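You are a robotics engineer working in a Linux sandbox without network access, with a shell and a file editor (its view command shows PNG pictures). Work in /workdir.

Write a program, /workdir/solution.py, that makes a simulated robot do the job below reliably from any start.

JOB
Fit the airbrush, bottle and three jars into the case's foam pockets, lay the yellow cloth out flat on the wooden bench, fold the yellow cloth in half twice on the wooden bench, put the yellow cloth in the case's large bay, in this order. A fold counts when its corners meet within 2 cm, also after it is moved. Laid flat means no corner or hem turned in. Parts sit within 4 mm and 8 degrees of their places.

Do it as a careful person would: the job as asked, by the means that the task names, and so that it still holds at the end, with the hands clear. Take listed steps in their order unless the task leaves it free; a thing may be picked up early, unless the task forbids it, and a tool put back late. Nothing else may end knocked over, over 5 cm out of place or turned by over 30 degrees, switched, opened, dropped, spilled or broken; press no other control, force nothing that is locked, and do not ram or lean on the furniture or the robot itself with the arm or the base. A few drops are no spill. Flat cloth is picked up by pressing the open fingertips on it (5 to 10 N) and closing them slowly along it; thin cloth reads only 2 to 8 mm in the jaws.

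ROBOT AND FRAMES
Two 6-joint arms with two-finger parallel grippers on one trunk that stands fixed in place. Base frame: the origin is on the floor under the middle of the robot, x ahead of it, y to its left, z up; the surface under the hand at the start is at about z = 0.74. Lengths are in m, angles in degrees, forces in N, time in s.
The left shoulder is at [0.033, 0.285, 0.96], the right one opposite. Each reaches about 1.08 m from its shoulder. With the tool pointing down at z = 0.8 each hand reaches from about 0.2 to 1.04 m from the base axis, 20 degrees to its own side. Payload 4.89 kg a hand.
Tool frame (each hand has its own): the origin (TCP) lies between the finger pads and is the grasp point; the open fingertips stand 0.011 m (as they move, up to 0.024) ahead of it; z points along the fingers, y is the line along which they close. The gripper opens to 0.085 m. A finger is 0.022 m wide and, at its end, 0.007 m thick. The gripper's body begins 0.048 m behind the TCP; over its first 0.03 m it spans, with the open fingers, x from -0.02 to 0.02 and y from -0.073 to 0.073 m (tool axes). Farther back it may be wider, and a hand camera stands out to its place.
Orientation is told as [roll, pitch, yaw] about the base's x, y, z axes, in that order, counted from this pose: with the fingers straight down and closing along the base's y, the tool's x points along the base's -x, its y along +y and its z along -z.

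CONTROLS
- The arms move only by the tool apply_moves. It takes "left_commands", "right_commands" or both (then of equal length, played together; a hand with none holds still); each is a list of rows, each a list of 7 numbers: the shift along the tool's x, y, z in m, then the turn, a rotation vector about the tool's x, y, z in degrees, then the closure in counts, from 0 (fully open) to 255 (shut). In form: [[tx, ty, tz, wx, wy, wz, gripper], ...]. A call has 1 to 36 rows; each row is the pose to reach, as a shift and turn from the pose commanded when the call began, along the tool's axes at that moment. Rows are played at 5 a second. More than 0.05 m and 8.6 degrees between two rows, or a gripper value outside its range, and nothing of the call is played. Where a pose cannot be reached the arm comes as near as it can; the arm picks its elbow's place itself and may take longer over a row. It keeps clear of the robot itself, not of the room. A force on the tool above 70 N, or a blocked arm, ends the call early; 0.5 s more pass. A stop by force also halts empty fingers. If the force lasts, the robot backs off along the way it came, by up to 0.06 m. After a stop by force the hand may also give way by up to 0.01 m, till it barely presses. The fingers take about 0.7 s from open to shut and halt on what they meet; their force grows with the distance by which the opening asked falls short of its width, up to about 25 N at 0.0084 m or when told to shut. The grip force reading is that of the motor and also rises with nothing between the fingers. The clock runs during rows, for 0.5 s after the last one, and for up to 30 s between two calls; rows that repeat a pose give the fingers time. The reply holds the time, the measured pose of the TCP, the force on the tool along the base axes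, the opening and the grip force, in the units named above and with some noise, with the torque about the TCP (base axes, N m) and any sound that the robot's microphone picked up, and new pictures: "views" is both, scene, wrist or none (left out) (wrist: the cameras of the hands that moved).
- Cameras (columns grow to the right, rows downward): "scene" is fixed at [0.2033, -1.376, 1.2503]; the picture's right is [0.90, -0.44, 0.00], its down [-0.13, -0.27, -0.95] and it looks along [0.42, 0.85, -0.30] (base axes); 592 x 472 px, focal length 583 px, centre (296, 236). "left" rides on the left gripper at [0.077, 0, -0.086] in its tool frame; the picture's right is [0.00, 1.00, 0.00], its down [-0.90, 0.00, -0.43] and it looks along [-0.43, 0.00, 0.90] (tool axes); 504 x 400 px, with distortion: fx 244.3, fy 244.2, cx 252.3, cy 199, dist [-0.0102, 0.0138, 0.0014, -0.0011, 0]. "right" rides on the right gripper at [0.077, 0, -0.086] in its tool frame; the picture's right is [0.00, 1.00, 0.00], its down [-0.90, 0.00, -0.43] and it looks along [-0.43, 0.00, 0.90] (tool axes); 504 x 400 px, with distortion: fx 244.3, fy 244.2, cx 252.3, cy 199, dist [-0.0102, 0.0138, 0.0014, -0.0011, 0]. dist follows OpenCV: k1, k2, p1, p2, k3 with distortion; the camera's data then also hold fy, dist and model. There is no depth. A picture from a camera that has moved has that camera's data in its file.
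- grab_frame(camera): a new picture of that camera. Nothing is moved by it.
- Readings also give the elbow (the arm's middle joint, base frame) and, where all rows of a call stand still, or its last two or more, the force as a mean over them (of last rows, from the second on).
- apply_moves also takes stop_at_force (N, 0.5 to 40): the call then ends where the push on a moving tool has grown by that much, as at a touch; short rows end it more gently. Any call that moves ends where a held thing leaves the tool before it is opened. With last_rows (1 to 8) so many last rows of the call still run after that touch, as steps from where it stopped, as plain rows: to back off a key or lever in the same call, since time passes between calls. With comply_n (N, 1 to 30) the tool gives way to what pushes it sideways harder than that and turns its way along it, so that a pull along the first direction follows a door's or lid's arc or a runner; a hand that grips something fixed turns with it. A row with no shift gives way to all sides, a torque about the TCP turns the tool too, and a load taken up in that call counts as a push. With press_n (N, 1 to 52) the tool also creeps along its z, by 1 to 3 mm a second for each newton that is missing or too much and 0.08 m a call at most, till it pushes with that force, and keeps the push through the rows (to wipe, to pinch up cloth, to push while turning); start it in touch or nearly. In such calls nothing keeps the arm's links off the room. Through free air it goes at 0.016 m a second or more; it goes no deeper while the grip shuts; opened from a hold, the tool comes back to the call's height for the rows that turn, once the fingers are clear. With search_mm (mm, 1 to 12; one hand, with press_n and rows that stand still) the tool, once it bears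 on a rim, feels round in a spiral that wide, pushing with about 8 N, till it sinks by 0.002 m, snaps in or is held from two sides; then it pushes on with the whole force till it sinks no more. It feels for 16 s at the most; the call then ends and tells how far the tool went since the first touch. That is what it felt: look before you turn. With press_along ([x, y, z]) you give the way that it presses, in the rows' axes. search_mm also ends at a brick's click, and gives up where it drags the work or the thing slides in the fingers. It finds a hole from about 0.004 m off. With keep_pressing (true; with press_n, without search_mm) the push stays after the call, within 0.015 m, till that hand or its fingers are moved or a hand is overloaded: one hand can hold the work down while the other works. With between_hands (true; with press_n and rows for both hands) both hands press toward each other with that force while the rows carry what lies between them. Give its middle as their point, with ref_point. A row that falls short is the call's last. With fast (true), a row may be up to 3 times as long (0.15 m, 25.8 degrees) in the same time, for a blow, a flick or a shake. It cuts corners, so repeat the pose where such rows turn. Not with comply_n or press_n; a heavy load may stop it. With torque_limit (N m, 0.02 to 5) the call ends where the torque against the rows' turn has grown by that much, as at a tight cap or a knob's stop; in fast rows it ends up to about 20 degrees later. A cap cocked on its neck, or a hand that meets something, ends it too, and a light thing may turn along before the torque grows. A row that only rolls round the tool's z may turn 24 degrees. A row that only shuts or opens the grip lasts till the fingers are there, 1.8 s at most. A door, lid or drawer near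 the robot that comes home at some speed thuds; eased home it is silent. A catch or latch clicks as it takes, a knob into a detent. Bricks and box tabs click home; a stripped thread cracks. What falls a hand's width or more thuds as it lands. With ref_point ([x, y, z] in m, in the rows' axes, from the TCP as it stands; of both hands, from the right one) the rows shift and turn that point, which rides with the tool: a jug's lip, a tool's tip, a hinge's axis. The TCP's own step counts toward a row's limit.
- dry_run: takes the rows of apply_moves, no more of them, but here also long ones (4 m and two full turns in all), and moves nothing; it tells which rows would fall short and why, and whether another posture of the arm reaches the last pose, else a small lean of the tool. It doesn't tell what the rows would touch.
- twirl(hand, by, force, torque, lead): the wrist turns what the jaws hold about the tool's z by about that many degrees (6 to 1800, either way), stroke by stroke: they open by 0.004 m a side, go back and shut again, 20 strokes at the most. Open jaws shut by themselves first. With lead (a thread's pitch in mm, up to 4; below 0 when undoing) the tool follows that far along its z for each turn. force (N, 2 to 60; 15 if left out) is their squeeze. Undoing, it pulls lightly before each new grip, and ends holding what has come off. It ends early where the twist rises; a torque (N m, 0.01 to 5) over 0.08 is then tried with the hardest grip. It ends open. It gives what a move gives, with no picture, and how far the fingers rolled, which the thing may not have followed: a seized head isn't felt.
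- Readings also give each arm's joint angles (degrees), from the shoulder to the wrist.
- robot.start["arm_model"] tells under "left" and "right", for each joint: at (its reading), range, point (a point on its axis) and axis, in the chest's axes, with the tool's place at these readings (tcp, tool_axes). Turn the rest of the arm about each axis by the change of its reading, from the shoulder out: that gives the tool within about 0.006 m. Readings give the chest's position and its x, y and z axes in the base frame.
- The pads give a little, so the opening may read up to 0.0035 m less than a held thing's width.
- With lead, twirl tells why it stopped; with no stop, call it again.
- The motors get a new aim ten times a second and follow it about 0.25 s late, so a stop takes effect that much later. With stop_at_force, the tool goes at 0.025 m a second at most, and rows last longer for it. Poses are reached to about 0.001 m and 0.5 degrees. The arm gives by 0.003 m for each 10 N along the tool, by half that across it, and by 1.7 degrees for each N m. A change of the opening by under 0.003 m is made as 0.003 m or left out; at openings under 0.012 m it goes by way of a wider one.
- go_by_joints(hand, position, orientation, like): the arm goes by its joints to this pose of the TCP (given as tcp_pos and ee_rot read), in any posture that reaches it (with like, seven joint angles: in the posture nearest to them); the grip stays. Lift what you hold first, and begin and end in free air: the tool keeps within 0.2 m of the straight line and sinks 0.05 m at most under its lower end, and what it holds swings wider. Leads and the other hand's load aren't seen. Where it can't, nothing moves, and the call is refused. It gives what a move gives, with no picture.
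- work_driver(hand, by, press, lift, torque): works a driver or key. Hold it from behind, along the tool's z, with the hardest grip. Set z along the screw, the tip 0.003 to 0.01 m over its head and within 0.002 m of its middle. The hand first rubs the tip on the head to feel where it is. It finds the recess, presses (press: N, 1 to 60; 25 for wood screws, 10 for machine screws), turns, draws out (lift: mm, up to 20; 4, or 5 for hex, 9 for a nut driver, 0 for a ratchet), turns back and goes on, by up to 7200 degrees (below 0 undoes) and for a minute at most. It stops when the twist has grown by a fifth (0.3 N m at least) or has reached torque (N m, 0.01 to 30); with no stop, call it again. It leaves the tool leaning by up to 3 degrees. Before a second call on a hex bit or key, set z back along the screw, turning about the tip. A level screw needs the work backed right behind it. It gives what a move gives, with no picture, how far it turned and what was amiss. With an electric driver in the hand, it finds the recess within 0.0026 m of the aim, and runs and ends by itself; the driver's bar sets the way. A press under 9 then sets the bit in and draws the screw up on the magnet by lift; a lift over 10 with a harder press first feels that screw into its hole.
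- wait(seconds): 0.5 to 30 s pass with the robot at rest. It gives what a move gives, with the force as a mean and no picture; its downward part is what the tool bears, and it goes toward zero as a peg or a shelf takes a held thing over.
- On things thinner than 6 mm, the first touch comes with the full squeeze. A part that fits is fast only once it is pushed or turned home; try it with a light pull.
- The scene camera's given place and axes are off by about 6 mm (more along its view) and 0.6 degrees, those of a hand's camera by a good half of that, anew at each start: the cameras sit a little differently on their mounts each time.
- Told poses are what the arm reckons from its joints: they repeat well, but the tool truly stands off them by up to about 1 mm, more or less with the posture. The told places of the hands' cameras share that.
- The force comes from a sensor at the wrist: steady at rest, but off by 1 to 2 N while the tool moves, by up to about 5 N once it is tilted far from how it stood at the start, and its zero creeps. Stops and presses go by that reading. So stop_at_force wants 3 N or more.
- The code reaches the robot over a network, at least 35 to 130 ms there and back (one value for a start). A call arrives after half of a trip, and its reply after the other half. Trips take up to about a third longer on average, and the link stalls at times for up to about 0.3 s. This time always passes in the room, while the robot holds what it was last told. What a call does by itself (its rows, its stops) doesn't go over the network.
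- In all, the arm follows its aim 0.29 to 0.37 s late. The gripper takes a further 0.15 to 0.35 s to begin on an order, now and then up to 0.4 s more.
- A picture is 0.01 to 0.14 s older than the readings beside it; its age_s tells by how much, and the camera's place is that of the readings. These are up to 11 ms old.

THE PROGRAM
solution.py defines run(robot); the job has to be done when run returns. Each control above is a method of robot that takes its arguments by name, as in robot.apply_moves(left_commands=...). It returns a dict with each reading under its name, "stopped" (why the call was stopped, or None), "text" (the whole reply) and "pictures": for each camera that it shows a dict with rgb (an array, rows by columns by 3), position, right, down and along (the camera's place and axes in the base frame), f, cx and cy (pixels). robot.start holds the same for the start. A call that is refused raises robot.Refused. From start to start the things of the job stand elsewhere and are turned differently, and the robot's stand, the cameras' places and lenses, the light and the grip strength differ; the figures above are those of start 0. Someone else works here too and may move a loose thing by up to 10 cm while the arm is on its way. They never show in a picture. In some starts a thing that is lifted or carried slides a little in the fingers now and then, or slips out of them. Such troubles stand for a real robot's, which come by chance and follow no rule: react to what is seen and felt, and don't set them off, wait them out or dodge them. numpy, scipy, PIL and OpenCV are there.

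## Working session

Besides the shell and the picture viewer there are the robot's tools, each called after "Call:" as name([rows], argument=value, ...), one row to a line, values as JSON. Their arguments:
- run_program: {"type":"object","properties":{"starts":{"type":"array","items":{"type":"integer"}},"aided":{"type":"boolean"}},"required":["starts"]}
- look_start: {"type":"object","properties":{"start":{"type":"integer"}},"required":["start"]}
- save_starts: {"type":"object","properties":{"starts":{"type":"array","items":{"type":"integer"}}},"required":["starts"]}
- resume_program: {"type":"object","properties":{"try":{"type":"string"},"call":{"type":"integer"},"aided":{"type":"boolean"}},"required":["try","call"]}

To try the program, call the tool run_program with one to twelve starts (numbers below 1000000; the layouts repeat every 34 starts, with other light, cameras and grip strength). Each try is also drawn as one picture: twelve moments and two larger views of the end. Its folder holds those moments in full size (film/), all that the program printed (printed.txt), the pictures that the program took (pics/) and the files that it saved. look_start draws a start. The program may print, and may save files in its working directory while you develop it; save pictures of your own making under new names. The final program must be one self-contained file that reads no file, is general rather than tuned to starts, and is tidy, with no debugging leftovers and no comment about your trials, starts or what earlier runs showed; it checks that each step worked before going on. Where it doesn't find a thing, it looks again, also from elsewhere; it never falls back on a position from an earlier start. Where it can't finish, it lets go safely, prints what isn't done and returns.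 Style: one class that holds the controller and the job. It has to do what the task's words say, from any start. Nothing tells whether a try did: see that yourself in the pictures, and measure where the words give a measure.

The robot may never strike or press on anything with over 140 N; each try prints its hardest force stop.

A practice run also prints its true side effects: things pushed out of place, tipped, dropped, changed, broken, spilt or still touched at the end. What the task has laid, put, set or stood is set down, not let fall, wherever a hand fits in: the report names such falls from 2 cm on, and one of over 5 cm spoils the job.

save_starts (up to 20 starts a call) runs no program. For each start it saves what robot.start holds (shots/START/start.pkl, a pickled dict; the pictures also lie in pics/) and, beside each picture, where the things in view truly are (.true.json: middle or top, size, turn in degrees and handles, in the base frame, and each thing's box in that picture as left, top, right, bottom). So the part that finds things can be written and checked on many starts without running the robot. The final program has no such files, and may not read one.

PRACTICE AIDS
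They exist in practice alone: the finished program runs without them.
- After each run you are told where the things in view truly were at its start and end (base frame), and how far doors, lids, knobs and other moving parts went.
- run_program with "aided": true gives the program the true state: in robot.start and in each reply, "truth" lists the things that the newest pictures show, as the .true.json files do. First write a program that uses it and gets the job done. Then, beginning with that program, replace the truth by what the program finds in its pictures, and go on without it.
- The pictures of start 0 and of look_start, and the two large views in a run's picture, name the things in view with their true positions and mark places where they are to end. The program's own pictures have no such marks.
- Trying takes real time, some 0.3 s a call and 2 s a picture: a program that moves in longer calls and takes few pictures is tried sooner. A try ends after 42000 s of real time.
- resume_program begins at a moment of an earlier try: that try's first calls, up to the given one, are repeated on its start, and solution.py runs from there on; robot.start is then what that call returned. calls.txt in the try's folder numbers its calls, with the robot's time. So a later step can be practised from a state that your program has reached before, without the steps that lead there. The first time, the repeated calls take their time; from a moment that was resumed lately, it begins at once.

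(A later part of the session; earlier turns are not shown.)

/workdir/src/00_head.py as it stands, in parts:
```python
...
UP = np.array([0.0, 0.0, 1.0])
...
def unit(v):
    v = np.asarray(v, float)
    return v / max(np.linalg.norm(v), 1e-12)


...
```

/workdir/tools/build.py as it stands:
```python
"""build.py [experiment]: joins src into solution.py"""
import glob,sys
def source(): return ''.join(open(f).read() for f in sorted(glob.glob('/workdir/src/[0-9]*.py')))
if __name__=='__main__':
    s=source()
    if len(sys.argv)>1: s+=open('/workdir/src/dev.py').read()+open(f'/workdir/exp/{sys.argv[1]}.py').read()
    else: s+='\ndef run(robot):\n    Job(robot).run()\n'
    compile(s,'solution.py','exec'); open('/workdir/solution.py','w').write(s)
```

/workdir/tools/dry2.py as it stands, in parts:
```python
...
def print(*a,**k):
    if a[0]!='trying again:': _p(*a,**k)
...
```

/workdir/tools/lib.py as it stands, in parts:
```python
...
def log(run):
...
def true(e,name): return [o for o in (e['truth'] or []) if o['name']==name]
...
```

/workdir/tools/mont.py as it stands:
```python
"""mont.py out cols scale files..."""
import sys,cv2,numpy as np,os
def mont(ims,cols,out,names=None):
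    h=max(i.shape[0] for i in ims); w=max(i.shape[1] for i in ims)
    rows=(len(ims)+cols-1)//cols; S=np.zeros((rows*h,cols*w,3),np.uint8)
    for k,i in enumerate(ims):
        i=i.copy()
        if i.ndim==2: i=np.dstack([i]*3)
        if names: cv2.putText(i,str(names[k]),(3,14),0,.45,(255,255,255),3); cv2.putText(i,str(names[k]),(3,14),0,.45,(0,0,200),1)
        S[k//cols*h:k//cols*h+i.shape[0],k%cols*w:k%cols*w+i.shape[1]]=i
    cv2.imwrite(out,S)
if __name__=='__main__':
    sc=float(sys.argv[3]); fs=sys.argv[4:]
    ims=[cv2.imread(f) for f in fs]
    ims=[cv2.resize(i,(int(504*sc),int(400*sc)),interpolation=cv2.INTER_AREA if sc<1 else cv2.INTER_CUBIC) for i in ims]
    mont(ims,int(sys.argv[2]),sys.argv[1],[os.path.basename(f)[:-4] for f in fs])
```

```bash
cd /workdir; for s in 102 104 106 107 109 110 113 115 117 122 123; do echo "== $s"; grep -E "^(FEEL|FELT|APEX|PINCH fold_once|PINCH scoop|DRAG fold)" runs/056_start$s/dev.txt | cut -c1-170; done | head -230
```

```text
== 102
FEEL 1 True [1.5, 0.2] [[1,-2,1]]
FEEL 1 True [1.6, 0.1] [[-7,-2,13]]
FEEL 1 True [1.6, 0.0] [[-2,3,1]]
FEEL 1 True [1.9, 0.1] [[-3,0,3]]
FELT 0 first True good False
PINCH fold_once True [('l', [767.0, 112.0], 91), ('r', [478.0, 111.0], 91)] l c3 [ -15. -144.   30.] w=2.3 | r c1 [ 15. 148.  44.] w=2.3
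DRAG fold_once ['left', 'right'] end [ 0.593  -0.0375] out -90 swing -1 lean 0 gap 0.007
FEEL 2 False [3.4, 0.1] [[1,-1,1],[-16,-18,1]]
FELT 1 first False good False
FEEL 2 False [3.2, 0.2] [[-1,-2,1],[-18,-19,1]]
FELT 1 second False good False
== 104
FEEL 1 True [1.8, 0.3] [[-6,-3,8]]
FEEL 1 True [1.4, -0.3] [[-7,0,1]]
FEEL 1 True [1.3, -0.1] [[0,-2,1]]
FEEL 1 True [1.9, 0.2] [[3,2,1]]
FELT 0 first True good False
PINCH fold_once True [('l', [799.0, 131.0], 92), ('r', [509.0, 114.0], 92)] l c0 [-17. 129.  40.] w=2.4 | r c1 [ 17. 127.  45.] w=2.4
DRAG fold_once ['left', 'right'] end [ 0.575  -0.0125] out -90 swing -2 lean 0 gap 0.015
FEEL 2 True [2.3, 0.1, 1.7] [[-6,-5,14],[-8,-27,9]]
FEEL 2 True [2.5, 0.2, 1.8] [[1,-1,12],[-2,-23,3]]
FELT 1 first True good False
PINCH scoop True [('l', [442.0, 47.0])] out -178 w=4.4
== 106
FEEL 1 True [1.5, 0.0] [[1,-2,1]]
FEEL 1 True [2.0, 2.9] [[3,2,1]]
FEEL 1 True [2.3, 3.6] [[-1,4,4]]
FEEL 1 False [2.0, -0.1] [[-2,-3,13]]
FELT 0 first False good True
FEEL 1 True [1.6, 0.1] [[0,5,1]]
FEEL 1 True [2.1, 3.0] [[0,-3,1]]
FEEL 1 True [2.1, 3.1] [[1,-1,3]]
FEEL 1 True [1.6, 0.0] [[0,1,12]]
FELT 0 second True good True
PINCH fold_once True [('l', [746.0, 130.0], 90), ('r', [456.0, 126.0], 90)] l c1 [ -20. -146.   44.] w=2.4 | r c3 [ 19. 146.  35.] w=2.4
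DRAG fold_once ['left', 'right'] end [0.5825 0.    ] out -90 swing -0 lean 0 gap 0.019
FEEL 2 True [2.5, -0.2, 2.5] [[3,2,2],[3,-5,1]]
FEEL 2 True [2.5, 0.0, 2.5] [[-2,-1,1],[-7,-2,15]]
FELT 1 first True good False
PINCH scoop True [('l', [455.0, 69.0])] out -179 w=7.1
FEEL 4 True [4.8, -0.1, 4.4] [[2,-1,3],[-3,-3,5],[2,-7,1],[-10,-3,13]]
FELT 2 first True good False
PINCH scoop True [('l', [707.0, 101.0])] out 91 w=7.7
APEX (['right'], array([-35. , -10.5]))
FEEL 4 True [] [[-8,-2,1],[-11,-1,8],[1,-12,1],[-5,-15,2]]
FELT 2 first True good False
== 107
FEEL 1 True [2.1, 0.9] [[3,2,1]]
FEEL 1 True [2.4, 0.8] [[3,-3,2]]
FEEL 1 True [1.9, 0.6] [[-3,-1,1]]
FEEL 1 True [2.1, 0.4] [[-1,2,1]]
FELT 0 first True good True
PINCH fold_once True [('l', [873.0, 127.0], 82), ('r', [585.0, 168.0], 82)] l c3 [-24. 128.  47.] w=2.6 | r c0 [ 19. 146.  46.] w=2.6
DRAG fold_once ['left', 'right'] end [0.649  0.0375] out -90 swing 8 lean 0 gap 0.009
FEEL 2 True [3.2, 0.6, 3.0] [[-2,2,1],[2,2,3]]
FEEL 2 True [3.4, 0.7, 3.1] [[3,-2,1],[-5,-4,4]]
FELT 1 first True good True
PINCH scoop True [('l', [783.0, 90.0])] out -3 w=4.8
FEEL 4 True [5.5, 0.5, 5.5] [[-1,0,1],[2,1,3],[0,3,6],[-3,-1,4]]
FELT 2 first True good True
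PINCH scoop True [('r', [528.0, 132.0])] out 87 w=7.7
APEX (['right'], array([-40., -12.]))
FEEL 4 False [5.1, 2.4, 4.9, 5.0, 4.9] [[1,-1,1],[0,-3,3],[-11,2,1],[-11,-2,6]]
FELT 2 first False good True
FEEL 4 True [] [[-1,-3,1],[-2,-4,3],[-2,-5,5],[-13,2,1]]
FELT 2 second True good True
== 109
FEEL 1 True [1.9, 0.6] [[1,2,1]]
FEEL 1 True [2.0, 0.5] [[4,-4,1]]
FEEL 1 True [1.7, 0.2] [[-2,-5,3]]
FEEL 1 True [1.8, 0.0] [[-2,1,1]]
FELT 0 first True good True
PINCH fold_once True [('l', [857.0, 119.0], 87), ('r', [569.0, 134.0], 87)] l c2 [-19. 147.  46.] w=2.5 | r c3 [ 25. 145.  46.] w=2.5
DRAG fold_once ['left', 'right'] end [0.649 0.   ] out -90 swing 3 lean 0 gap 0.010
FEEL 2 True [3.1, 0.5, 2.9] [[-1,-1,2],[-5,2,3]]
FEEL 2 True [3.1, 0.4, 2.6] [[3,-3,3],[-2,-5,1]]
FELT 1 first True good True
PINCH scoop True [('l', [774.0, 63.0])] out -1 w=4.4
FEEL 4 False [5.1, 3.8, 5.2, 5.4, 5.2] [[-2,-1,1],[0,-4,9],[2,-4,4],[-7,2,1]]
FELT 2 first False good True
FEEL 4 True [4.7, 0.4, 3.9, 4.5] [[1,-1,8],[-4,-1,3],[-16,-2,1],[-21,2,1]]
FELT 2 second True good False
== 110
FEEL 1 False [2.4, 0.4] [[2,-2,1]]
FELT 0 first False good False
FEEL 1 True [2.0, 0.5] [[3,2,1]]
FEEL 1 True [2.3, 0.6] [[2,-4,2]]
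FEEL 1 True [2.0, 1.3] [[-3,-2,1]]
FEEL 1 True [1.8, 0.2] [[0,1,1]]
FELT 0 second True good False
PINCH fold_once True [('l', [783.0, 189.0], 162), ('r', [701.0, -86.0], 162)] l c2 [ -28. -142.   44.] w=2.3 | r c0 [ 23. 144.  46.] w=2.3
DRAG fold_once ['left', 'right'] end [ 0.5625 -0.025 ] out -90 swing -72 lean 0 gap 0.009
FEEL 2 True [3.2, 0.5, 3.1] [[-2,2,3],[-3,-12,1]]
FEEL 2 True [3.1, 0.4, 2.8] [[0,2,1],[2,-12,4]]
FELT 1 first True good False
PINCH scoop True [('l', [435.0, 37.0])] out -178 w=4.4
FEEL 4 False [5.4, 4.7, 5.2, 5.2, 5.2] [[-2,1,4],[-6,-5,6],[-3,-14,1],[-20,-3,6]]
FELT 2 first False good False
FEEL 4 False [5.3, 2.7, 4.9, 4.9, 5.3] [[-2,-1,1],[-10,1,4],[-10,-3,2],[-11,-18,1]]
FELT 2 second False good False
FEEL 1 True [2.1, 0.4] [[0,4,2]]
FEEL 1 True [1.9, 0.2] [[1,0,1]]
FEEL 1 True [1.6, 0.2] [[-4,2,1]]
FEEL 1 False [2.1, 0.0] [[-12,-12,11]]
FELT 0 first False good False
FEEL 1 True [2.0, 0.3] [[0,3,2]]
FEEL 1 True [1.7, 0.2] [[1,0,1]]
FEEL 1 True [2.0, 0.3] [[-3,1,1]]
FEEL 1 True [2.0, 0.7] [[-7,-6,14]]
FELT 0 second True good False
PINCH fold_once True [('l', [598.0, 122.0], 96), ('r', [312.0, 92.0], 96)] l c2 [-21. 145.  47.] w=2.8 | r c1 [ 17. 139.  33.] w=2.3
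DRAG fold_once ['left', 'right'] end [ 0.5625 -0.025 ] out -90 swing -6 lean 0 gap 0.009
FEEL 2 True [3.1, 0.5, 3.0] [[-4,-4,16],[-4,4,1]]
FEEL 2 True [3.1, 0.7, 2.9] [[1,-1,3],[2,-4,4]]
FELT 1 first True good False
PINCH scoop True [('l', [439.0, 42.0])] out 180 w=6.4
FEEL 4 True [5.3, 0.5, 5.5] [[-2,-4,3],[0,-7,1],[2,-7,3],[-6,-10,9]]
FELT 2 first True good True
PINCH scoop True [('l', [696.0, 71.0])] out 90 w=8.5
APEX (['right'], array([-22. ,  -6.6]))
FEEL 4 False [4.8, 4.7, 5.1, 5.2, 4.4] [[4,-4,2],[-6,-3,1],[5,-6,1],[4,-13,5]]
FELT 2 first False good True
FEEL 4 True [] [[-1,-7,1],[-3,-9,1],[7,-14,1],[-15,-7,1]]
FELT 2 second True good False
== 113
FEEL 1 True [1.6, -0.1] [[3,0,1]]
FEEL 1 True [1.9, 0.5] [[-20,-10,1]]
FEEL 1 True [1.9, 0.4] [[-3,0,1]]
FEEL 1 True [1.7, 0.1] [[1,2,2]]
FELT 0 first True good False
PINCH fold_once True [('l', [428.0, 60.0], 90), ('r', [717.0, 58.0], 90)] l c3 [ 16. 148.  45.] w=2.5 | r c0 [-32. 130.  46.] w=2.5
DRAG fold_once ['left', 'right'] end [ 0.5885 -0.05  ] out -90 swing -0 lean 0 gap 0.026
FEEL 2 False [1.6, -0.1, 1.4] [[-12,-12,13],[16,-32,1]]
FELT 1 first False good False
FEEL 2 True [1.8, -0.1, 1.5] [[-2,-5,13],[18,-33,1]]
FEEL 2 True [2.6, 0.1, 2.0] [[-2,-4,7],[-14,2,5]]
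FELT 1 second True good False
PINCH scoop False [('r', [719.0, 26.0])] out 2 w=2.7
FEEL 2 False [1.5, 0.0, 1.5] [[-6,-9,14],[-1,-47,2]]
FELT 1 first False good False
FEEL 2 False [1.6, 0.0, 1.4] [[-3,-4,12],[4,-45,3]]
FELT 1 second False good False
== 115
FEEL 1 True [1.5, -0.1] [[-1,0,1]]
FEEL 1 True [1.0, -0.2] [[0,3,1]]
FEEL 1 True [1.2, -0.4] [[3,5,1]]
FEEL 1 True [1.1, -0.4] [[2,-2,1]]
FELT 0 first True good False
PINCH fold_once True [('l', [806.0, 64.0], 74), ('r', [533.0, 143.0], 74)] l c0 [-30. 144.  44.] w=2.5 | r c3 [ 20. 147.  45.] w=2.5
DRAG fold_once ['left', 'right'] end [0.597 0.   ] out -90 swing 16 lean 0 gap 0.010
FEEL 2 True [2.4, -0.2, 2.3] [[0,-3,1],[-6,0,2]]
FEEL 2 True [2.4, -0.3, 2.1] [[-1,0,1],[0,3,2]]
FELT 1 first True good True
PINCH scoop True [('l', [470.0, 72.0])] out 180 w=8.1
FEEL 4 True [4.3, -0.2, 4.1] [[-1,1,3],[-2,-1,1],[-4,-4,13],[-5,-11,12]]
FELT 2 first True good True
PINCH scoop True [('r', [716.0, 91.0])] out 89 w=8.1
APEX (['right'], array([-40., -12.]))
FEEL 4 True [4.4, -0.5, 3.8] [[2,-1,6],[-2,-2,1],[-1,-10,6],[-11,2,1]]
FELT 2 first True good True
== 117
FEEL 1 True [1.6, 0.1] [[1,-6,2]]
FEEL 1 True [1.6, 0.1] [[1,4,1]]
FEEL 1 True [2.0, 0.5] [[1,2,7]]
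FEEL 1 True [2.0, 0.4] [[0,-4,6]]
FELT 0 first True good True
PINCH fold_once True [('l', [444.0, 138.0], 89), ('r', [735.0, 133.0], 89)] l c1 [ 26. 129.  38.] w=2.7 | r c3 [ -17. -148.   41.] w=2.4
DRAG fold_once ['left', 'right'] end [ 0.575 -0.025] out -90 swing 1 lean 0 gap 0.007
FEEL 2 True [2.5, 0.0, 2.2] [[3,-2,3],[-13,4,2]]
FEEL 2 False [2.2, 2.3, 2.5] [[-1,4,1],[12,-30,12]]
FELT 1 first False good False
FEEL 2 False [1.6, 0.1, 1.6] [[1,-6,1],[-31,14,11]]
FELT 1 second False good False
== 122
FEEL 1 True [1.4, -0.3] [[-3,-3,1]]
FEEL 1 True [2.1, 2.4] [[-2,4,1]]
FEEL 1 True [2.2, 0.6] [[6,3,4]]
FEEL 1 True [-0.1, -0.1] [[3,0,1]]
FELT 0 first True good True
PINCH fold_once True [('l', [863.0, 43.0], 91), ('r', [574.0, 37.0], 91)] l c1 [-18. 146.  43.] w=2.4 | r c0 [ 26. 145.  46.] w=2.4
DRAG fold_once ['left', 'right'] end [ 0.649 -0.025] out -90 swing -1 lean 0 gap 0.016
FEEL 2 True [2.6, -0.2, 2.2] [[-4,2,2],[0,-6,1]]
FEEL 2 True [2.7, -0.2, 2.3] [[0,-3,1],[1,5,2]]
FELT 1 first True good True
PINCH scoop True [('l', [772.0, 41.0])] out 0 w=7.2
FEEL 4 True [4.8, -0.1, 3.9] [[-1,1,5],[-2,2,2],[2,-4,7],[-3,-6,1]]
FELT 2 first True good True
PINCH scoop True [('r', [522.0, 61.0])] out 90 w=8.7
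APEX (['right'], array([-22. ,  -6.6]))
== 123
FEEL 1 True [2.0, 0.4] [[0,1,1]]
FEEL 1 True [2.3, 0.5] [[-1,0,1]]
FEEL 1 True [2.4, 0.7] [[3,0,4]]
FEEL 1 True [2.0, 0.4] [[1,-2,1]]
FELT 0 first True good True
PINCH fold_once True [('l', [721.0, 206.0], 84), ('r', [433.0, 234.0], 84)] l c1 [-19. 132.  46.] w=2.6 | r c2 [ 26. 132.  45.] w=2.6
DRAG fold_once ['left', 'right'] end [0.575  0.0625] out -90 swing 6 lean 0 gap 0.014
FEEL 2 True [3.3, 0.8, 2.8] [[-1,-2,1],[-7,-15,6]]
FEEL 2 False [2.1, 1.2, 2.1] [[2,-2,1],[12,-31,2]]
FELT 1 first False good False
FEEL 2 True [2.2, 0.3, 2.0] [[-2,0,1],[-30,10,2]]
FEEL 2 False [3.0, 0.7, 2.1] [[-3,0,1],[-15,-6,5]]
FELT 1 second False good False
```

```bash
cd /workdir; cat tools/fold1.py; cat tools/lib.py; ls runs | sed 's/_start.*//' | sort | uniq -c | tr '\n' ' '
```

```text
"""fold1.py RUN: corner offsets through fold 1, in the hands' axes (along spine, across, up)"""
exec(open('/workdir/tools/lib.py').read())
for d in sorted(glob.glob(f'runs/{sys.argv[1]}_start*')):
    L=log(d[5:]); 
    for k,e in enumerate(L):
        if e['tag']=='hanging':
            Cs=[]; 
            for q in L[k-2:k+3]:
                c=true(q,'yellow cloth'); Cs.append(np.array(c[0]['own_corners']) if c else None)
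            if Cs[2] is None or Cs[4] is None: print(d[-2:],k,'none'); continue
            C=Cs[2]; pr=min([[(0,1),(3,2)],[(1,2),(0,3)]],key=lambda P:sum(norm(C[a]-C[b]) for a,b in P))
            out=[]
            r=L[k-1]['reading']; pl,prr=np.array(r['left_tcp_pos']),np.array(r['right_tcp_pos']); a=unit((pl-prr)*[1,1,0]); b=np.cross(a,UP)
            F=Cs[0]; mids=[(F[i]+F[j])/2 for i,j in pr]; line=unit(mids[0]-mids[1]); line*=np.sign(line@a)
            txt=f"{d[-2:]}:{k} w {1000*r['left_gripper_width']:.1f} {1000*r['right_gripper_width']:.1f} ang {angle_about(UP,line,a):5.1f} sq {90-degrees_between(line,F[pr[0][0]]-F[pr[0][1]]):4.1f} {90-degrees_between(line,F[pr[1][0]]-F[pr[1][1]]):4.1f}"
            for q,C in list(zip(L[k-2:k+3],Cs))[2:]:
                if C is None: continue
                r=(q if q['tag'] in('hanging','dragged') else L[k+1])['reading']; a=unit((np.array(r['left_tcp_pos'])-r['right_tcp_pos'])*[1,1,0]); b=np.cross(a,UP)
                txt+=' | '+q['tag'][:4]+' '+' '.join(str(np.round(1000*(C[i]-C[j])@np.c_[a,b,UP]).astype(int).tolist()).replace(' ','') for i,j in pr)
            print(txt)
import pickle,json,sys,glob,os
sys.path.insert(0,'/workdir/tools')
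from mont import mont
import build
exec(build.source())
class Pic(dict):
    def __missing__(s,k):
        if k!='rgb': raise KeyError(k)
        return np.ascontiguousarray(cv2.imread(s['file'])[...,::-1])
def log(run):
    d=f'/workdir/runs/{run}'
    if os.path.exists(d+'/log.pkl'): return woods(pickle.load(open(d+'/log.pkl','rb')))
    f=open(d+'/log2.pkl','rb'); L=[]
    try:
        while 1: L.append(pickle.load(f))
    except EOFError: pass
    files=sorted((x for x in glob.glob(d+'/pics/*.png') if not os.path.basename(x).startswith('000_')),key=lambda x:int(os.path.basename(x).split('_')[0]))
    if not glob.glob(d+'/pics/000_*'): files=files[len(files)-len(L):]
    for e,x in zip(L,files): e['pic']=Pic(e['pic'],file=x); assert e['cam'] in os.path.basename(x)
    L=L[:len(files)]
    W={e['cam']:e['wood'] for e in L if e['wood'] is not None}
    for e in L:
        if e['wood'] is None: e['wood']=W.get(e['cam'])
    return L
def bgr(v,sc=1):
    im=np.ascontiguousarray(v.rgb[...,::-1]); return im if sc==1 else cv2.resize(im,None,fx=sc,fy=sc,interpolation=cv2.INTER_AREA if sc<1 else cv2.INTER_CUBIC)
def true(e,name): return [o for o in (e['truth'] or []) if o['name']==name]
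def corners_on(e,sc=1):
    v=as_view(e['pic']); im=bgr(v,sc); c=true(e,'yellow cloth')
    if c:
        for k,p in enumerate(project(v,c[0]['own_corners'])*sc):
            cv2.circle(im,tuple(map(int,p)),4,(0,0,255),1); cv2.putText(im,str(k),(int(p[0])+5,int(p[1])),0,.4,(255,0,0),1)
    return im
def topview(e,mid,half=.22,res=.001,z=.742,mark=True):
    v=as_view(e['pic']); n=int(2*half/res); u=(np.arange(n)-n/2)*res
    P=np.stack(np.broadcast_arrays(mid[0]-u[:,None],mid[1]-u[None,:],z),-1); px=project(v,P).astype(np.float32)
    im=cv2.remap(bgr(v),px[...,0],px[...,1],cv2.INTER_CUBIC); c=true(e,'yellow cloth')
    if c and mark:
        for k,p in enumerate(c[0]['own_corners']):
            q=(int(n/2-(p[1]-mid[1])/res),int(n/2-(p[0]-mid[0])/res)); cv2.circle(im,q,3,(0,0,255),1); cv2.putText(im,f'{k}:{round((p[2]-.74)*1000)}',(q[0]+4,q[1]-3),0,.35,(255,0,0),1)
    return im
def cloth_top(e,half=.22,res=.0012): return topview(e,true(e,'yellow cloth')[0]['centre'],half,res)
def rect(v,mid,yaw,hx,hy,res,z):
    """top view in a frame: x right, y up"""
    x=np.arange(-hx,hx,res); y=np.arange(hy,-hy,-res); X,Y=np.meshgrid(x,y)
    P=at_height(mid,z)+X[...,None]*toward(yaw)+Y[...,None]*toward(yaw+90); px=project(v,P).astype(np.float32)
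    return cv2.remap(bgr(v),px[...,0],px[...,1],cv2.INTER_CUBIC)
def gamma(im,g=.6): return (255*(im/255.)**g).astype(np.uint8)

def rpose(r,h): return np.array(r[h+'_tcp_pos']),tool(*r[h+'_ee_rot'])
def mounts(s):
    f=f'/workdir/v/mount{s}.pkl'
    if not os.path.exists(f):
        st=pickle.load(open(f'/workdir/shots/{s}/start.pkl','rb')); M={'scene':np.zeros(6)}
        for h in HANDS:
            v=in_tool_axes(as_view(st['pictures'][h]),rpose(st,h)); V=[v]
            if s<12: V+=[Record(**{**vars(v),'rgb':e['pic']['rgb']}) for e in log(f'009_start{s}') if e['cam']==h and e['tag']=='survey']
            M[h],q=mount_error(V); M[h+'q']=q
        pickle.dump(M,open(f,'wb'))
    return pickle.load(open(f,'rb'))
def things(s): return json.load(open(f'/workdir/shots/{s}/pics/000_scene.true.json'))['things']
def cview(e,s):
    v=add_colours(remounted(as_view(e['pic']),mounts(s%34)[e['cam']] if s<24 else np.zeros(6)),e['wood']); h=e['cam']
    if h!='scene':
        p,R=rpose(e['reading'],h); hide(v,[p+b@R.T for b in gripper_bodies(e['reading'][h+'_gripper_width'])])
    return v
def draw_part(im,v,part,col=(0,255,0),sc=1):
    for c,(P,W) in part_outline(part.kind,part.R.T@(v.origin-part.p)).items():
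        for p in (project(v,part.p+P@part.R.T)+.5)*sc-.5: cv2.circle(im,tuple(np.round(np.clip(p,-9,3000)).astype(int).tolist()),0,col,-1)
_add=add_colours
def add_colours(v,wood=None): return _add(v,wood if wood is not None else wood_colour([v],.74))
def woods(L):
    W={}
    for h in HANDS+('scene',):
        V=[e for e in L if e['cam']==h and ('survey' in e['tag'] or 'calib' in e['tag'] or h=='scene')][:3] or [e for e in L if e['cam']==h and e['reading'][h+'_tcp_pos'][2]>1.0][:3]
        if not V: continue
        vs=[as_view(e['pic']) for e in V]
        for v,e in zip(vs,V):
            if h!='scene': p,R=rpose(e['reading'],h); hide(v,[p+b@R.T for b in gripper_bodies(e['reading'][h+'_gripper_width'])])
        W[h]=wood_colour(vs,.74)
    for e in L: e['wood']=W.get(e['cam'])
    return L
def lview(e):
    v=add_colours(remounted(as_view(e['pic']),e.get('mount',np.zeros(6))),e['wood']); h=e['cam']
    if h!='scene':
        p,R=rpose(e['reading'],h); hide(v,[p+b@R.T for b in gripper_bodies(e['reading'][h+'_gripper_width'])])
    return v
def crop(im,c,w,h):
    im=cv2.copyMakeBorder(im,h,h,w,w,cv2.BORDER_CONSTANT); c=np.clip(np.round(c).astype(int),0,[im.shape[1]-2*w,im.shape[0]-2*h]); return im[c[1]+h//2:c[1]+h//2+h,c[0]+w//2:c[0]+w//2+w]
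mm=lambda v:np.round(1000*np.asarray(v,float),1)
def true_part(kind,o):
    c=np.array(o['centre']); return Record(kind=kind,p=c-kind.length/2*UP,R=np.eye(3))
def full_view(e):
    v=remounted(as_view(e['pic']),e['mount']); r=e['reading']
    for h in HANDS:
        p,R=np.array(r[h+'_tcp_pos']),tool(*r[h+'_ee_rot']); hide(v,[p+b@R.T for b in gripper_bodies(r[h+'_gripper_width'])])
    return add_colours(v,e['wood'])
def job(s=0):
    return Job(Record(start=pickle.load(open(f'/workdir/shots/{s}/start.pkl','rb'))))
      1 003       2 004       8 005       8 006       6 007       7 008      12 009       6 010       6 011      12 013      12 014       1 015       1 016       1 017       1 018       1 019       1 020       1 021       1 022       1 023       1 024      12 025       1 026       1 027       1 028       1 029       1 030       1 031       1 032       1 033       1 034       1 035       1 036       1 037       1 038       1 039       1 040       1 041       1 042       1 043       1 044      12 045       1 046       1 047       1 048       1 049       1 050       1 051       1 052       1 053       1 054       1 055      12 056 
```

```bash
cd /workdir; cat > tools/fold1b.py <<'E'
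"""per hand: offset of the pinch from the true middle, the halves after the pinch, the mismatch after laying"""
exec(open('/workdir/tools/lib.py').read())
for d in sorted(sum((glob.glob(f'runs/{r}_start*') for r in sys.argv[1:]),[])):
    try: L=log(d[5:])
    except Exception as e: continue
    for k,e in enumerate(L):
        if e['tag']=='hanging' and k+2<len(L):
            Cs=[(lambda c:np.array(c[0]['own_corners']) if c else None)(true(q,'yellow cloth')) for q in L[k-2:k+3]]
            if any(Cs[i] is None for i in (0,1,4)): continue
            F,P,H,D,E=Cs; r=L[k-1]['reading']; rd=L[k+1]['reading']
            a2=unit((np.array(rd['left_tcp_pos'])-rd['right_tcp_pos'])*[1,1,0]); b2=np.cross(a2,UP)
            pl,pr=np.array(r['left_tcp_pos']),np.array(r['right_tcp_pos']); a=unit((pl-pr)*[1,1,0]); b=np.cross(a,UP)
            txt=f'{d[5:8]}:{d.split("start")[1]:>3}:{k:<3}'
            for h,p,s in (('left',pl,1),('right',pr,-1)):
                i,j=sorted(np.argsort(-s*(F@a))[:2],key=lambda i:-F[i]@b)   # i ahead (top), j behind (bottom)
                off=(p-(F[i]+F[j])/2)@b; side=(F[i]-F[j])@b; inset=-s*(p-(F[i]+F[j])/2)@a
                txt+=f" | off {1000*off:5.1f} side {1000*side:3.0f} in {1000*inset:2.0f} z {1000*(F[i][2]-.74):2.0f},{1000*(F[j][2]-.74):2.0f} w {1000*r[h+'_gripper_width']:.1f} halves {1000*(P[i]-p)@b:3.0f} {1000*(p-P[j])@b:3.0f} end {1000*(E[i]-E[j])@a2:3.0f} {-1000*(E[i]-E[j])@b2:3.0f}"
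            print(txt)
E
timeout 500 python3 tools/fold1b.py 025 045 056
```

```text
045: 69:104 | off  -6.5 side 328 in 19 z  8,12 w 2.4 halves 146 144 end   1  -4 | off  -4.9 side 326 in 20 z  1, 1 w 2.4 halves 146 146 end   5  -8
045: 71:108 | off  -2.6 side 332 in 24 z  1, 1 w 2.3 halves 147 146 end   4 -18 | off  -1.1 side 331 in 19 z  5, 1 w 2.3 halves 146 147 end   2  -6
045: 74:78  | off  -5.9 side 336 in 25 z  1, 1 w 2.4 halves 149 133 end -22  22 | off  -6.8 side 331 in 19 z  1, 1 w 3.2 halves 134 130 end -24  -5
045: 74:105 | off  -1.7 side 324 in 25 z  1, 3 w 2.4 halves 145 147 end   5 -11 | off  -2.7 side 333 in 20 z  2, 1 w 2.4 halves 148 148 end  -1  -4
045: 76:116 | off  -4.9 side 326 in 22 z  7, 1 w 2.3 halves 146 145 end  17  -5 | off  -8.0 side 328 in 17 z  1,13 w 2.3 halves 161 128 end  11  34
045: 76:162 | off  -4.0 side 331 in 19 z  1, 1 w 2.3 halves 146 144 end   3  -4 | off  -4.5 side 334 in 22 z  4, 1 w 2.3 halves 145 145 end  -1  -5
045: 77:103 | off  -3.4 side 336 in 23 z  1, 1 w 2.7 halves 148 147 end  -0  -3 | off  -4.9 side 330 in 19 z  5,10 w 2.7 halves 148 146 end  -5  -2
045: 78:88  | off  -6.4 side 335 in 25 z  1, 3 w 2.4 halves 148 145 end  -2  -9 | off  -3.7 side 330 in 19 z  1, 1 w 2.4 halves 148 147 end  -7  -4
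045: 80:96  | off  -7.7 side 337 in 21 z  1, 1 w 2.3 halves 164 131 end -23  28 | off  -7.9 side 327 in 19 z  2, 1 w 3.1 halves 148 130 end -22 -10
045: 80:123 | off  -4.6 side 330 in 20 z  3, 1 w 2.3 halves 148 132 end -10  13 | off  -6.2 side 333 in 18 z  1, 1 w 2.3 halves 144 128 end -11   3
045: 80:163 | off  -2.7 side 332 in 20 z 10, 1 w 2.3 halves 145 147 end  -5  -5 | off  -1.5 side 322 in 24 z  1, 1 w 2.3 halves 144 145 end  -3  -6
045: 82:99  | off   6.7 side 334 in 20 z  4, 1 w 2.4 halves 146 148 end   4  -5 | off   8.2 side 330 in 21 z  4, 1 w 2.4 halves 142 148 end   1  -3
045: 84:148 | off  -2.2 side 331 in 22 z  9, 1 w 2.4 halves 146 148 end -16 -24 | off  -2.5 side 333 in 21 z  2, 1 w 2.8 halves 148 148 end  -3  -2
045: 86:86  | off  -4.7 side 332 in 20 z  1, 1 w 2.4 halves 148 146 end  -4  -6 | off  -5.3 side 333 in 17 z  1, 1 w 2.4 halves 148 145 end  -4  -4
045: 91:96  | off   7.0 side 334 in 21 z  3, 1 w 3.0 halves 146 149 end   3   0 | off   4.7 side 336 in 21 z  5, 1 w 2.7 halves 148 149 end   5  -5
045: 91:140 | off   1.6 side 331 in 24 z  1, 1 w 2.7 halves 147 145 end   5  -6 | off   2.6 side 331 in 19 z  3, 6 w 2.3 halves 146 146 end   1  -7
056:102:79  | off  -0.9 side 321 in 20 z 15, 1 w 2.3 halves 143 145 end -17 -17 | off  -2.0 side 333 in 16 z  1, 3 w 2.3 halves 147 148 end  -4  -4
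056:104:119 | off -11.4 side 330 in 18 z  1, 8 w 2.4 halves 161 129 end   1  22 | off  -7.5 side 320 in 19 z  1, 1 w 2.4 halves 157 127 end  -4  22
056:106:201 | off  -1.3 side 333 in 19 z  1, 1 w 2.4 halves 146 147 end  -0  -7 | off  -4.4 side 330 in 22 z  3,12 w 2.4 halves 148 146 end  -5   1
056:107:99  | off  -1.8 side 333 in 17 z  1, 2 w 2.6 halves 143 128 end   3   8 | off  -3.4 side 332 in 25 z  1, 1 w 2.6 halves 149 147 end   0  -4
056:109:131 | off  -2.8 side 335 in 16 z  3, 1 w 2.5 halves 148 147 end  -2  -5 | off  -4.8 side 330 in 23 z  1, 1 w 2.5 halves 148 145 end  -3  -4
056:110:102 | off  -2.9 side 322 in 25 z  2, 1 w 2.3 halves 142 146 end  -0 -14 | off  -2.6 side 333 in 21 z  1, 1 w 2.3 halves 147 144 end  -1 -14
056:110:149 | off  -3.5 side 334 in 20 z  1, 2 w 2.8 halves 148 145 end   3  -1 | off  -7.6 side 319 in 20 z  1,13 w 2.3 halves 148 139 end  -8   0
056:113:104 | off   4.6 side 333 in 22 z  2, 1 w 2.5 halves 148 147 end -12  -7 | off  -2.4 side 318 in 14 z  1, 1 w 2.5 halves 131 147 end -29  19
056:115:91  | off  -5.7 side 333 in 25 z  1, 1 w 2.5 halves 149 144 end  -3  -1 | off  -7.0 side 335 in 17 z  1, 1 w 2.5 halves 147 147 end  -3  -6
056:117:148 | off   7.3 side 331 in 19 z 10, 6 w 2.7 halves 129 140 end  13  33 | off   5.4 side 335 in 20 z  1, 5 w 2.4 halves 147 148 end  16  -6
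056:122:134 | off  -8.3 side 336 in 20 z  1, 2 w 2.4 halves 148 146 end   4  -8 | off  -5.7 side 335 in 25 z  4, 1 w 2.4 halves 146 145 end   1  -8
056:123:102 | off  -6.7 side 324 in 17 z  3, 2 w 2.6 halves 142 131 end   6  13 | off  -5.3 side 334 in 21 z  1, 1 w 2.6 halves 161 132 end  11  28
```

```bash
cd /workdir; grep -n -B14 "FEEL 4 False \[5.1, 3.8" runs/056_start109/dev.txt | cut -c1-230; echo; grep -n -B6 "FEEL 1 True \[2.3, 3.6" runs/056_start106/dev.txt | cut -c1-230;  echo; grep -n -B6 "FEEL 1 True \[-0.1" runs/056_start122/dev.txt | cut -c1-230; cat src/30_motion.py
```

```text
861-TRUE seen open 0.25 sides [12.  5.  6.  6.] diag [11.  9.] z [1. 9. 4. 1.] spread 12 [[-4, -5, 1], [2, 2, 9], [2, 4, 4], [-1, 0, 1]]
862-NEAT 2 1.0 seen True true True
863-   [760 1471/4151] l [0.536, 0.0924, 0.8898] [0.0, 0.1, -0.4] w=0.0 F=[-0.9, -0.7, 0.2] | r [0.4004, -0.5598, 1.0198] [0.0, 0.0, 20.0] w=0.0445 F=[0.9, -0.6, 1.2] move hurry lee 0.182 
864-   [761 1473/4154] l [0.536, 0.0915, 0.7842] [0.1, 0.1, -0.9] w=0.0 F=[-0.6, -0.5, 0.5] move come lee 0.076 
865-   [762 1475/4164] l [0.4965, 0.1319, 0.7709] [0.0, 0.0, -0.9] w=0.0 F=[-0.8, -1.0, 0.2] move feel lee 0.063 
866-   [763 1477/4179] l [0.4966, 0.1317, 0.7689] [0.1, 0.0, -0.9] w=0.0 F=[-1.6, -0.6, 4.1] T=[0.12, -0.16, -0.02] press feel lee 0.063 
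867-   [764 1479/4195] l [0.5024, 0.1647, 0.7678] [-0.2, -0.4, -0.4] w=0.0 F=[-1.0, -1.0, 2.6] move feel lee 0.060 
868-   [765 1481/4207] l [0.5025, 0.1646, 0.7676] [-0.2, -0.4, -0.4] w=0.0 F=[-1.0, -0.5, 3.6] T=[0.05, -0.11, 0.01] press feel lee 0.060 
869-   [766 1483/4218] l [0.487, 0.1406, 0.7701] [0.0, 0.0, -0.4] w=0.0 F=[-0.6, -0.5, 0.6] move feel lee 0.063 
870-   [767 1485/4237] l [0.4876, 0.1411, 0.769] [0.0, 0.0, -0.4] w=0.0 F=[-1.2, -0.6, 3.7] T=[0.05, -0.12, -0.01] press feel lee 0.062 
871-   [768 1487/4251] l [0.482, 0.1356, 0.7708] [0.0, 0.0, -0.9] w=0.0 F=[-0.8, -1.0, 0.6] move feel lee 0.063 
872-   [769 1489/4270] l [0.4824, 0.1353, 0.7692] [0.0, 0.0, -0.9] w=0.0 F=[-0.9, -1.0, 3.4] T=[0.07, -0.17, -0.01] press feel lee 0.063 
873-   [770 1491/4284] l [0.4923, 0.146, 0.7701] [0.0, 0.0, -0.4] w=0.0 F=[-0.9, -0.9, 1.1] move feel lee 0.063 
874-   [771 1493/4295] l [0.492, 0.1463, 0.769] [0.0, 0.0, -0.4] w=0.0 F=[-0.6, -0.8, 3.7] T=[0.05, -0.15, 0.0] press feel lee 0.062 
875:FEEL 4 False [5.1, 3.8, 5.2, 5.4, 5.2] [[-2,-1,1],[0,-4,9],[2,-4,4],[-7,2,1]]

685-   [764 1300/2651] l [0.4204, 0.4201, 1.0207] [0.0, 0.2, -45.0] w=0.0 F=[-0.5, -0.2, -0.1] | r [0.4921, 0.0159, 0.8902] [0.0, 0.0, 90.7] w=0.0 F=[0.1, 0.2, 2.8] move hurry lee 0.120 
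686-   [765 1302/2654] r [0.4926, 0.0163, 0.7834] [0.2, 0.1, 90.2] w=0.0 F=[0.1, -0.2, 2.8] move come lee 0.076 
687-   [766 1304/2661] r [0.4535, -0.0244, 0.7683] [-0.3, -0.3, 90.6] w=0.0 F=[0.4, 0.5, 2.4] move feel lee 0.047 
688-   [767 1306/2669] r [0.4533, -0.0243, 0.7661] [-0.3, -0.3, 90.6] w=0.0 F=[0.5, 0.0, 2.9] T=[-0.02, 0.09, 0.01] press feel lee 0.047 
689-   [768 1308/2674] r [0.4202, -0.0195, 0.7684] [0.3, 0.1, 90.6] w=0.0 F=[-0.2, 0.0, 3.1] move feel lee 0.049 
690-   [769 1310/2676] r [0.4201, -0.0194, 0.7674] [0.3, 0.1, 90.6] w=0.0 F=[-0.2, -0.2, 2.6] T=[0.02, -0.02, 0.02] press feel lee 0.049 
691:FEEL 1 True [2.3, 3.6] [[-1,4,4]]

730-   [706 1304/4762] l [0.5835, 0.1724, 0.8898] [-0.1, -0.4, 90.7] w=0.0 F=[0.2, 0.2, -0.3] | r [0.4015, -0.5599, 1.0211] [0.0, 0.0, 20.5] w=0.0 F=[0.2, 0.4, -1.0] move hurry lee 0.035 
731-   [707 1306/4765] l [0.5836, 0.1715, 0.7838] [0.1, 0.0, 90.7] w=0.0 F=[0.2, 0.0, 0.1] move come lee 0.076 
732-   [708 1308/4772] l [0.5429, 0.2113, 0.7678] [-0.1, 0.2, 90.7] w=0.0 F=[0.6, 0.1, -0.3] move feel lee 0.060 
733-   [709 1310/4777] l [0.5429, 0.2112, 0.7637] [0.0, 0.1, 90.7] w=0.0 F=[-0.6, 0.0, 5.3] T=[0.07, 0.11, 0.02] press feel lee 0.060 
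734-   [710 1312/4781] l [0.51, 0.2045, 0.7662] [0.0, 0.2, 90.7] w=0.0 F=[0.2, 0.1, -0.2] move feel lee 0.060 
735-   [711 1314/4783] l [0.5099, 0.2046, 0.7637] [0.0, 0.1, 90.7] w=0.0 F=[-1.2, 0.3, 5.5] T=[0.02, 0.05, 0.02] press feel lee 0.058 
736:FEEL 1 True [-0.1, -0.1] [[3,0,1]]
    # ------------------------------------------------------------------ motion

    def pose(self, hand):
        return np.array(self.reading[hand + "_tcp_pos"], float), tool(*self.reading[hand + "_ee_rot"])

    def opening(self, hand):
        return float(self.reading[hand + "_gripper_width"])

    def force(self, hand):
        return np.array(self.reading[hand + "_ft_force"], float)

    def between(self, hand, start, end):
        """The straight way from one pose to another, rolling the wrist the way that its range allows."""
        (p0, R0), (p1, R1) = start, end
        local = R0.T @ R1
        axis = np.cross(UP, local[:, 2])
        swing = unit(axis) * np.degrees(np.arctan2(norm(axis), local[2, 2]))
        twist = heading((Rotation.from_rotvec(-swing, degrees=True).as_matrix() @ local)[:, 0])
        place = lambda t, roll: (p0 + t * (p1 - p0),
                                 R0 @ Rotation.from_rotvec(t * swing, degrees=True).as_matrix() @ turn(UP, t * roll))
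        postures = [self.posture(hand, *place(t, twist)) for t in np.linspace(0, 1, 9)]
        rolls = np.array([q.joints[5] for q in postures if q is not None])
        if len(rolls) > 1:
            extra = (rolls[-1] - rolls[0]) - wrap(np.diff(rolls)).sum()
            twist += 360.0 * round(extra / 360.0) * self.arms[hand].sign[5]
        return (lambda t: place(t, twist)), norm(p1 - p0), norm(swing), abs(twist)

    def plan(self, targets, speed, turn_speed=38.0):
        """Poses, row by row, that take the hands through their waypoints together, easing in and out."""
        legs = {}
        for hand, points in targets.items():
            points = [self.pose(hand)] + list(points)
            legs[hand] = [self.between(hand, a, b) for a, b in zip(points, points[1:])]
        count = max(len(leg) for leg in legs.values())
        lasts = [max(max(leg[k][1] / speed, np.hypot(leg[k][2], leg[k][3]) / turn_speed, 1e-4)
                     for leg in legs.values() if k < len(leg)) for k in range(count)]
        ends = np.concatenate([[0], np.cumsum(lasts)])
        steps = int(np.ceil(ends[-1] * 5))
        pace = np.array([0.5] + [1.0] * (steps - 1) + [0.5, 0.15]) if steps > 1 else np.array([0.8, 0.2])
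        rows = {hand: [] for hand in targets}
        for moment in np.cumsum(pace) / pace.sum() * ends[-1]:
            k = int(min(np.searchsorted(ends, moment, side="right") - 1, count - 1))
            for hand, leg in legs.items():
                rows[hand].append(leg[k][0](min((moment - ends[k]) / lasts[k], 1.0)) if k < len(leg) else leg[-1][0](1.0))
        return rows

    def play(self, poses, closures=None, **options):
        """Plays rows of absolute poses; True where all of them were played."""
        total = len(next(iter(poses.values())))
        calls = int(np.ceil(total / 36))
        origin = {hand: self.pose(hand) for hand in poses}
        for chunk in np.array_split(np.arange(total), calls):
            commands = {}
            for hand, rows in poses.items():
                p0, R0 = origin[hand]
                grips = (closures or {}).get(hand) or [self.closure[hand]] * total
                commands[hand + "_commands"] = [
                    [*map(float, R0.T @ (rows[k][0] - p0)),
                     *map(float, Rotation.from_matrix(R0.T @ rows[k][1]).as_rotvec(degrees=True)), int(grips[k])]
                    for k in chunk]
                origin[hand] = rows[chunk[-1]]
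                self.closure[hand] = int(grips[chunk[-1]])
            reply = self.robot.apply_moves(**commands, **options)
            self.reading.update(reply)
            if reply["stopped"] or "out of reach" in reply["text"]:
                return False
        return True

    def move(self, targets, speed=0.22, opening=None, turn_speed=38.0, **options):
        """Takes each hand in targets through its list of poses; the jaws go to the opening on the way."""
        if opening is not None:
            for hand in targets:
                self.closure[hand] = self.counts(opening)
        return self.play(self.plan(targets, speed, turn_speed), **options)

    def through(self, steps, **options):
        """Takes the hands through steps, each of which has a pose for every one of them."""
        return self.move(per_hand(steps), **options)

    def hurry(self, targets, **options):
        """A brisk move, for empty hands in free air."""
        return self.move(targets, speed=0.38, turn_speed=70.0, fast=True, **options)

    def travel(self, goals, brisk=False, **options):
        """Takes the hands to their goals by the first of a few ways that keeps clear of everything."""
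        raised = lambda pose, z: (at_height(pose[0], max(pose[0][2], self.top + z)), pose[1])
        ways = [[{hand: [goal] for hand, goal in goals.items()}]]
        for z in (0.18, 0.3):
            ways.append([{hand: [raised(self.pose(hand), z), raised(goal, z), goal] for hand, goal in goals.items()}])
        ways.append([{hand: [raised(self.pose(hand), 0.18), self.park(hand), raised(goal, 0.18), goal]
                      for hand, goal in goals.items()}])
        best = None
        for way in ways:
            least = self.leeway(self.plan(way[0], 0.22))
            if best is None or least > best[0] + 0.003:
                best = (least, way[0])
            if least > 0.012:
                break
        return self.hurry(best[1], **options) if brisk else self.move(best[1], **options)

    def park(self, hand):
        x, y, yaw = {"left": (0.42, 0.42, -45), "right": (0.4, -0.56, 20)}[hand]
        return np.array([x, y, self.top + 0.28]), tool(yaw=yaw)

    @staticmethod
    def side(hand):
        return 1 if hand == "left" else -1

    def idle(self):
        return [hand for hand in HANDS if hand != self.holding]

    def others_parked(self, poses):
        """The poses, and the parking place for an idle hand that has none."""
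        return {**{hand: self.park(hand) for hand in self.idle()}, **poses}

    def come(self, poses, opening):
        """Brings empty hands to their poses from above."""
        self.rise(self.idle())
        self.closure.update({hand: self.counts(opening) for hand in poses})
        over = {hand: (at_height(p, max(p[2], self.top + CLEAR_HEIGHT)), R) for hand, (p, R) in poses.items()}
        self.travel(self.others_parked(over), brisk=True)
        if any(over[hand][0][2] > poses[hand][0][2] + 0.001 for hand in poses):
            self.move({hand: [pose] for hand, pose in poses.items()}, speed=0.09)

    def rise(self, hands):
        """Takes hands straight up, till they are clear of all that is on the bench."""
        low = [hand for hand in hands if self.pose(hand)[0][2] < self.top + CLEAR_HEIGHT - 0.005]
        if low:
            self.move({hand: [(at_height(self.pose(hand)[0], self.top + CLEAR_HEIGHT), self.pose(hand)[1])] for hand in low}, speed=0.15)

    def go(self, hand, p=None, R=None, **options):
        here, axes = self.pose(hand)
        return self.move({hand: [(here if p is None else np.asarray(p, float), axes if R is None else R)]}, **options)

    def shift(self, hands, by, **options):
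        return self.move({hand: [(self.pose(hand)[0] + by, self.pose(hand)[1])] for hand in hands}, **options)

    @staticmethod
    def counts(opening):
        return int(round(np.clip(255 * (1 - opening / FULL_OPENING), 0, 255)))

    def jaws(self, hands, opening, rows=1, **options):
        """Takes the jaws to an opening, over so many rows."""
        closures = {hand: [round(c) for c in np.linspace(self.closure[hand], self.counts(opening), rows + 1)[1:]]
                    for hand in hands}
        return self.play({hand: [self.pose(hand)] * rows for hand in hands}, closures, **options)

    def put_down(self):
        """Sets down whatever the hands hold, where they are, and takes them clear."""
        self.rest()
        hands = [hand for hand in HANDS if self.closure[hand] == 255 and self.opening(hand) > HOLDS_CLOTH]
        down_to = lambda z: {hand: [(at_height(self.pose(hand)[0], min(self.pose(hand)[0][2], self.top + z)), self.pose(hand)[1])] for hand in hands}
        if hands:
            self.move(down_to(0.17), speed=0.12)
            self.move(down_to(FINGER_REACH + 0.004), speed=0.025, stop_at_force=5)
            self.jaws(hands, max(map(self.opening, hands)) + 0.025, rows=3)
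        self.holding = None
        self.rise(HANDS)

    def rest(self, seconds=0.5):
        self.reading.update(self.robot.wait(seconds=seconds))
```

```bash
cd /workdir; cat > tools/zero.py <<'E'
import re,sys,glob
for d in sorted(glob.glob(f'runs/{sys.argv[1]}_start*')):
    out={'l':[], 'r':[]}
    for l in open(d+'/dev.txt'):
        if 'move come' in l:
            t=float(re.search(r'\[\d+ (\d+)/',l)[1])
            for h,f in re.findall(r' ([lr]) \[[^F]*F=\[[^,]*,[^,]*, ([^\]]*)\]',l): out[h].append((t,float(f)))
    s=''
    for h in 'lr':
        s+=f' | {h} '+' '.join('%4.1f'%(sorted(v)[len(v)//2]) if (v:=[f for t,f in out[h] if a<=t<a+400]) else '   -' for a in range(0,3200,400))
    print(d[-3:],s)
E
python3 tools/zero.py 056; python3 tools/zero.py 045
```

```text
102  | l  0.5  0.0  0.2 -0.1    -    -    -    - | r  0.6  0.6  0.5  0.5    -    -    -    -
104  | l  0.5  0.4  0.3  0.2  0.6    -    -    - | r  0.5  1.1  1.0  0.8  0.9    -    -    -
106  | l  0.3  0.3  0.1 -0.1    -    -    -    - | r  0.9  1.9    -  2.8    -    -    -    -
107  | l  0.0  0.5  0.8    -    -    -    -    - | r    -  0.0 -0.1    -    -    -    -    -
109  | l  0.5  0.4  0.7  0.8  0.5    -    -    - | r  0.4  0.5  0.6  1.4    -    -    -    -
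110  | l  0.4  0.3  0.4  0.2  0.6    -    -    - | r  0.5  1.2  1.3  1.4  1.1    -    -    -
113  | l  0.3  0.4  0.4  0.4  0.0    -    -    - | r  0.7  0.4  0.4    -    -    -    -    -
115  | l  0.0 -0.1 -0.2    -    -    -    -    - | r  0.2 -0.1  0.0    -    -    -    -    -
117  | l  0.3  0.7  0.6  1.0  0.9  0.6    -    - | r -0.6 -0.8 -0.7 -0.7 -0.4 -0.9    -    -
119  | l  0.0  0.4  0.0 -0.1 -0.5 -0.7    -    - | r    -  0.9  0.0  0.2  0.5  0.4    -    -
122  | l  0.6  0.2  0.1 -0.2    -    -    -    - | r  0.9  0.6  0.5  0.1    -    -    -    -
123  | l  0.0  0.4  0.5  0.8    -    -    -    - | r  0.5  0.2 -0.1    -    -    -    -    -
t69  | l  0.2 -0.1  0.1    -    -    -    -    - | r  0.0 -0.1  0.2    -    -    -    -    -
t71  | l  0.2  0.4  0.7    -    -    -    -    - | r  0.1 -0.4 -0.2    -    -    -    -    -
t74  | l -0.3  0.1  0.0    -    -    -    -    - | r  0.5  0.4  0.1  0.9    -    -    -    -
t76  | l  0.9  0.8  0.6  0.5 -0.1    -    -    - | r  0.5  0.2  0.4  0.3  0.2    -    -    -
t77  | l  0.1 -0.4 -0.2    -    -    -    -    - | r  0.6  0.7  0.8    -    -    -    -    -
t78  | l  0.3  0.5  0.3    -    -    -    -    - | r  0.2  0.1  0.4    -    -    -    -    -
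t80  | l -0.1 -0.1  0.0  0.1  0.0    -    -    - | r  0.4 -0.3 -0.4 -0.1 -0.5    -    -    -
t82  | l  0.5  0.7  0.8    -    -    -    -    - | r -0.3 -0.1  0.5    -    -    -    -    -
t84  | l  0.3  0.2  0.3  0.3    -    -    -    - | r  0.3 -0.3 -0.3  0.0    -    -    -    -
t86  | l  0.3  0.4    -    -    -    -    -    - | r    - -0.8 -0.5    -    -    -    -    -
t89  | l -0.2  0.0 -0.2 -0.9 -0.7 -0.6    -    - | r    -  0.2  0.4  0.7  0.6  0.7    -    -
t91  | l  0.4  0.2  0.3  0.1    -    -    -    - | r -0.6 -0.2  0.2  0.3    -    -    -    -
```

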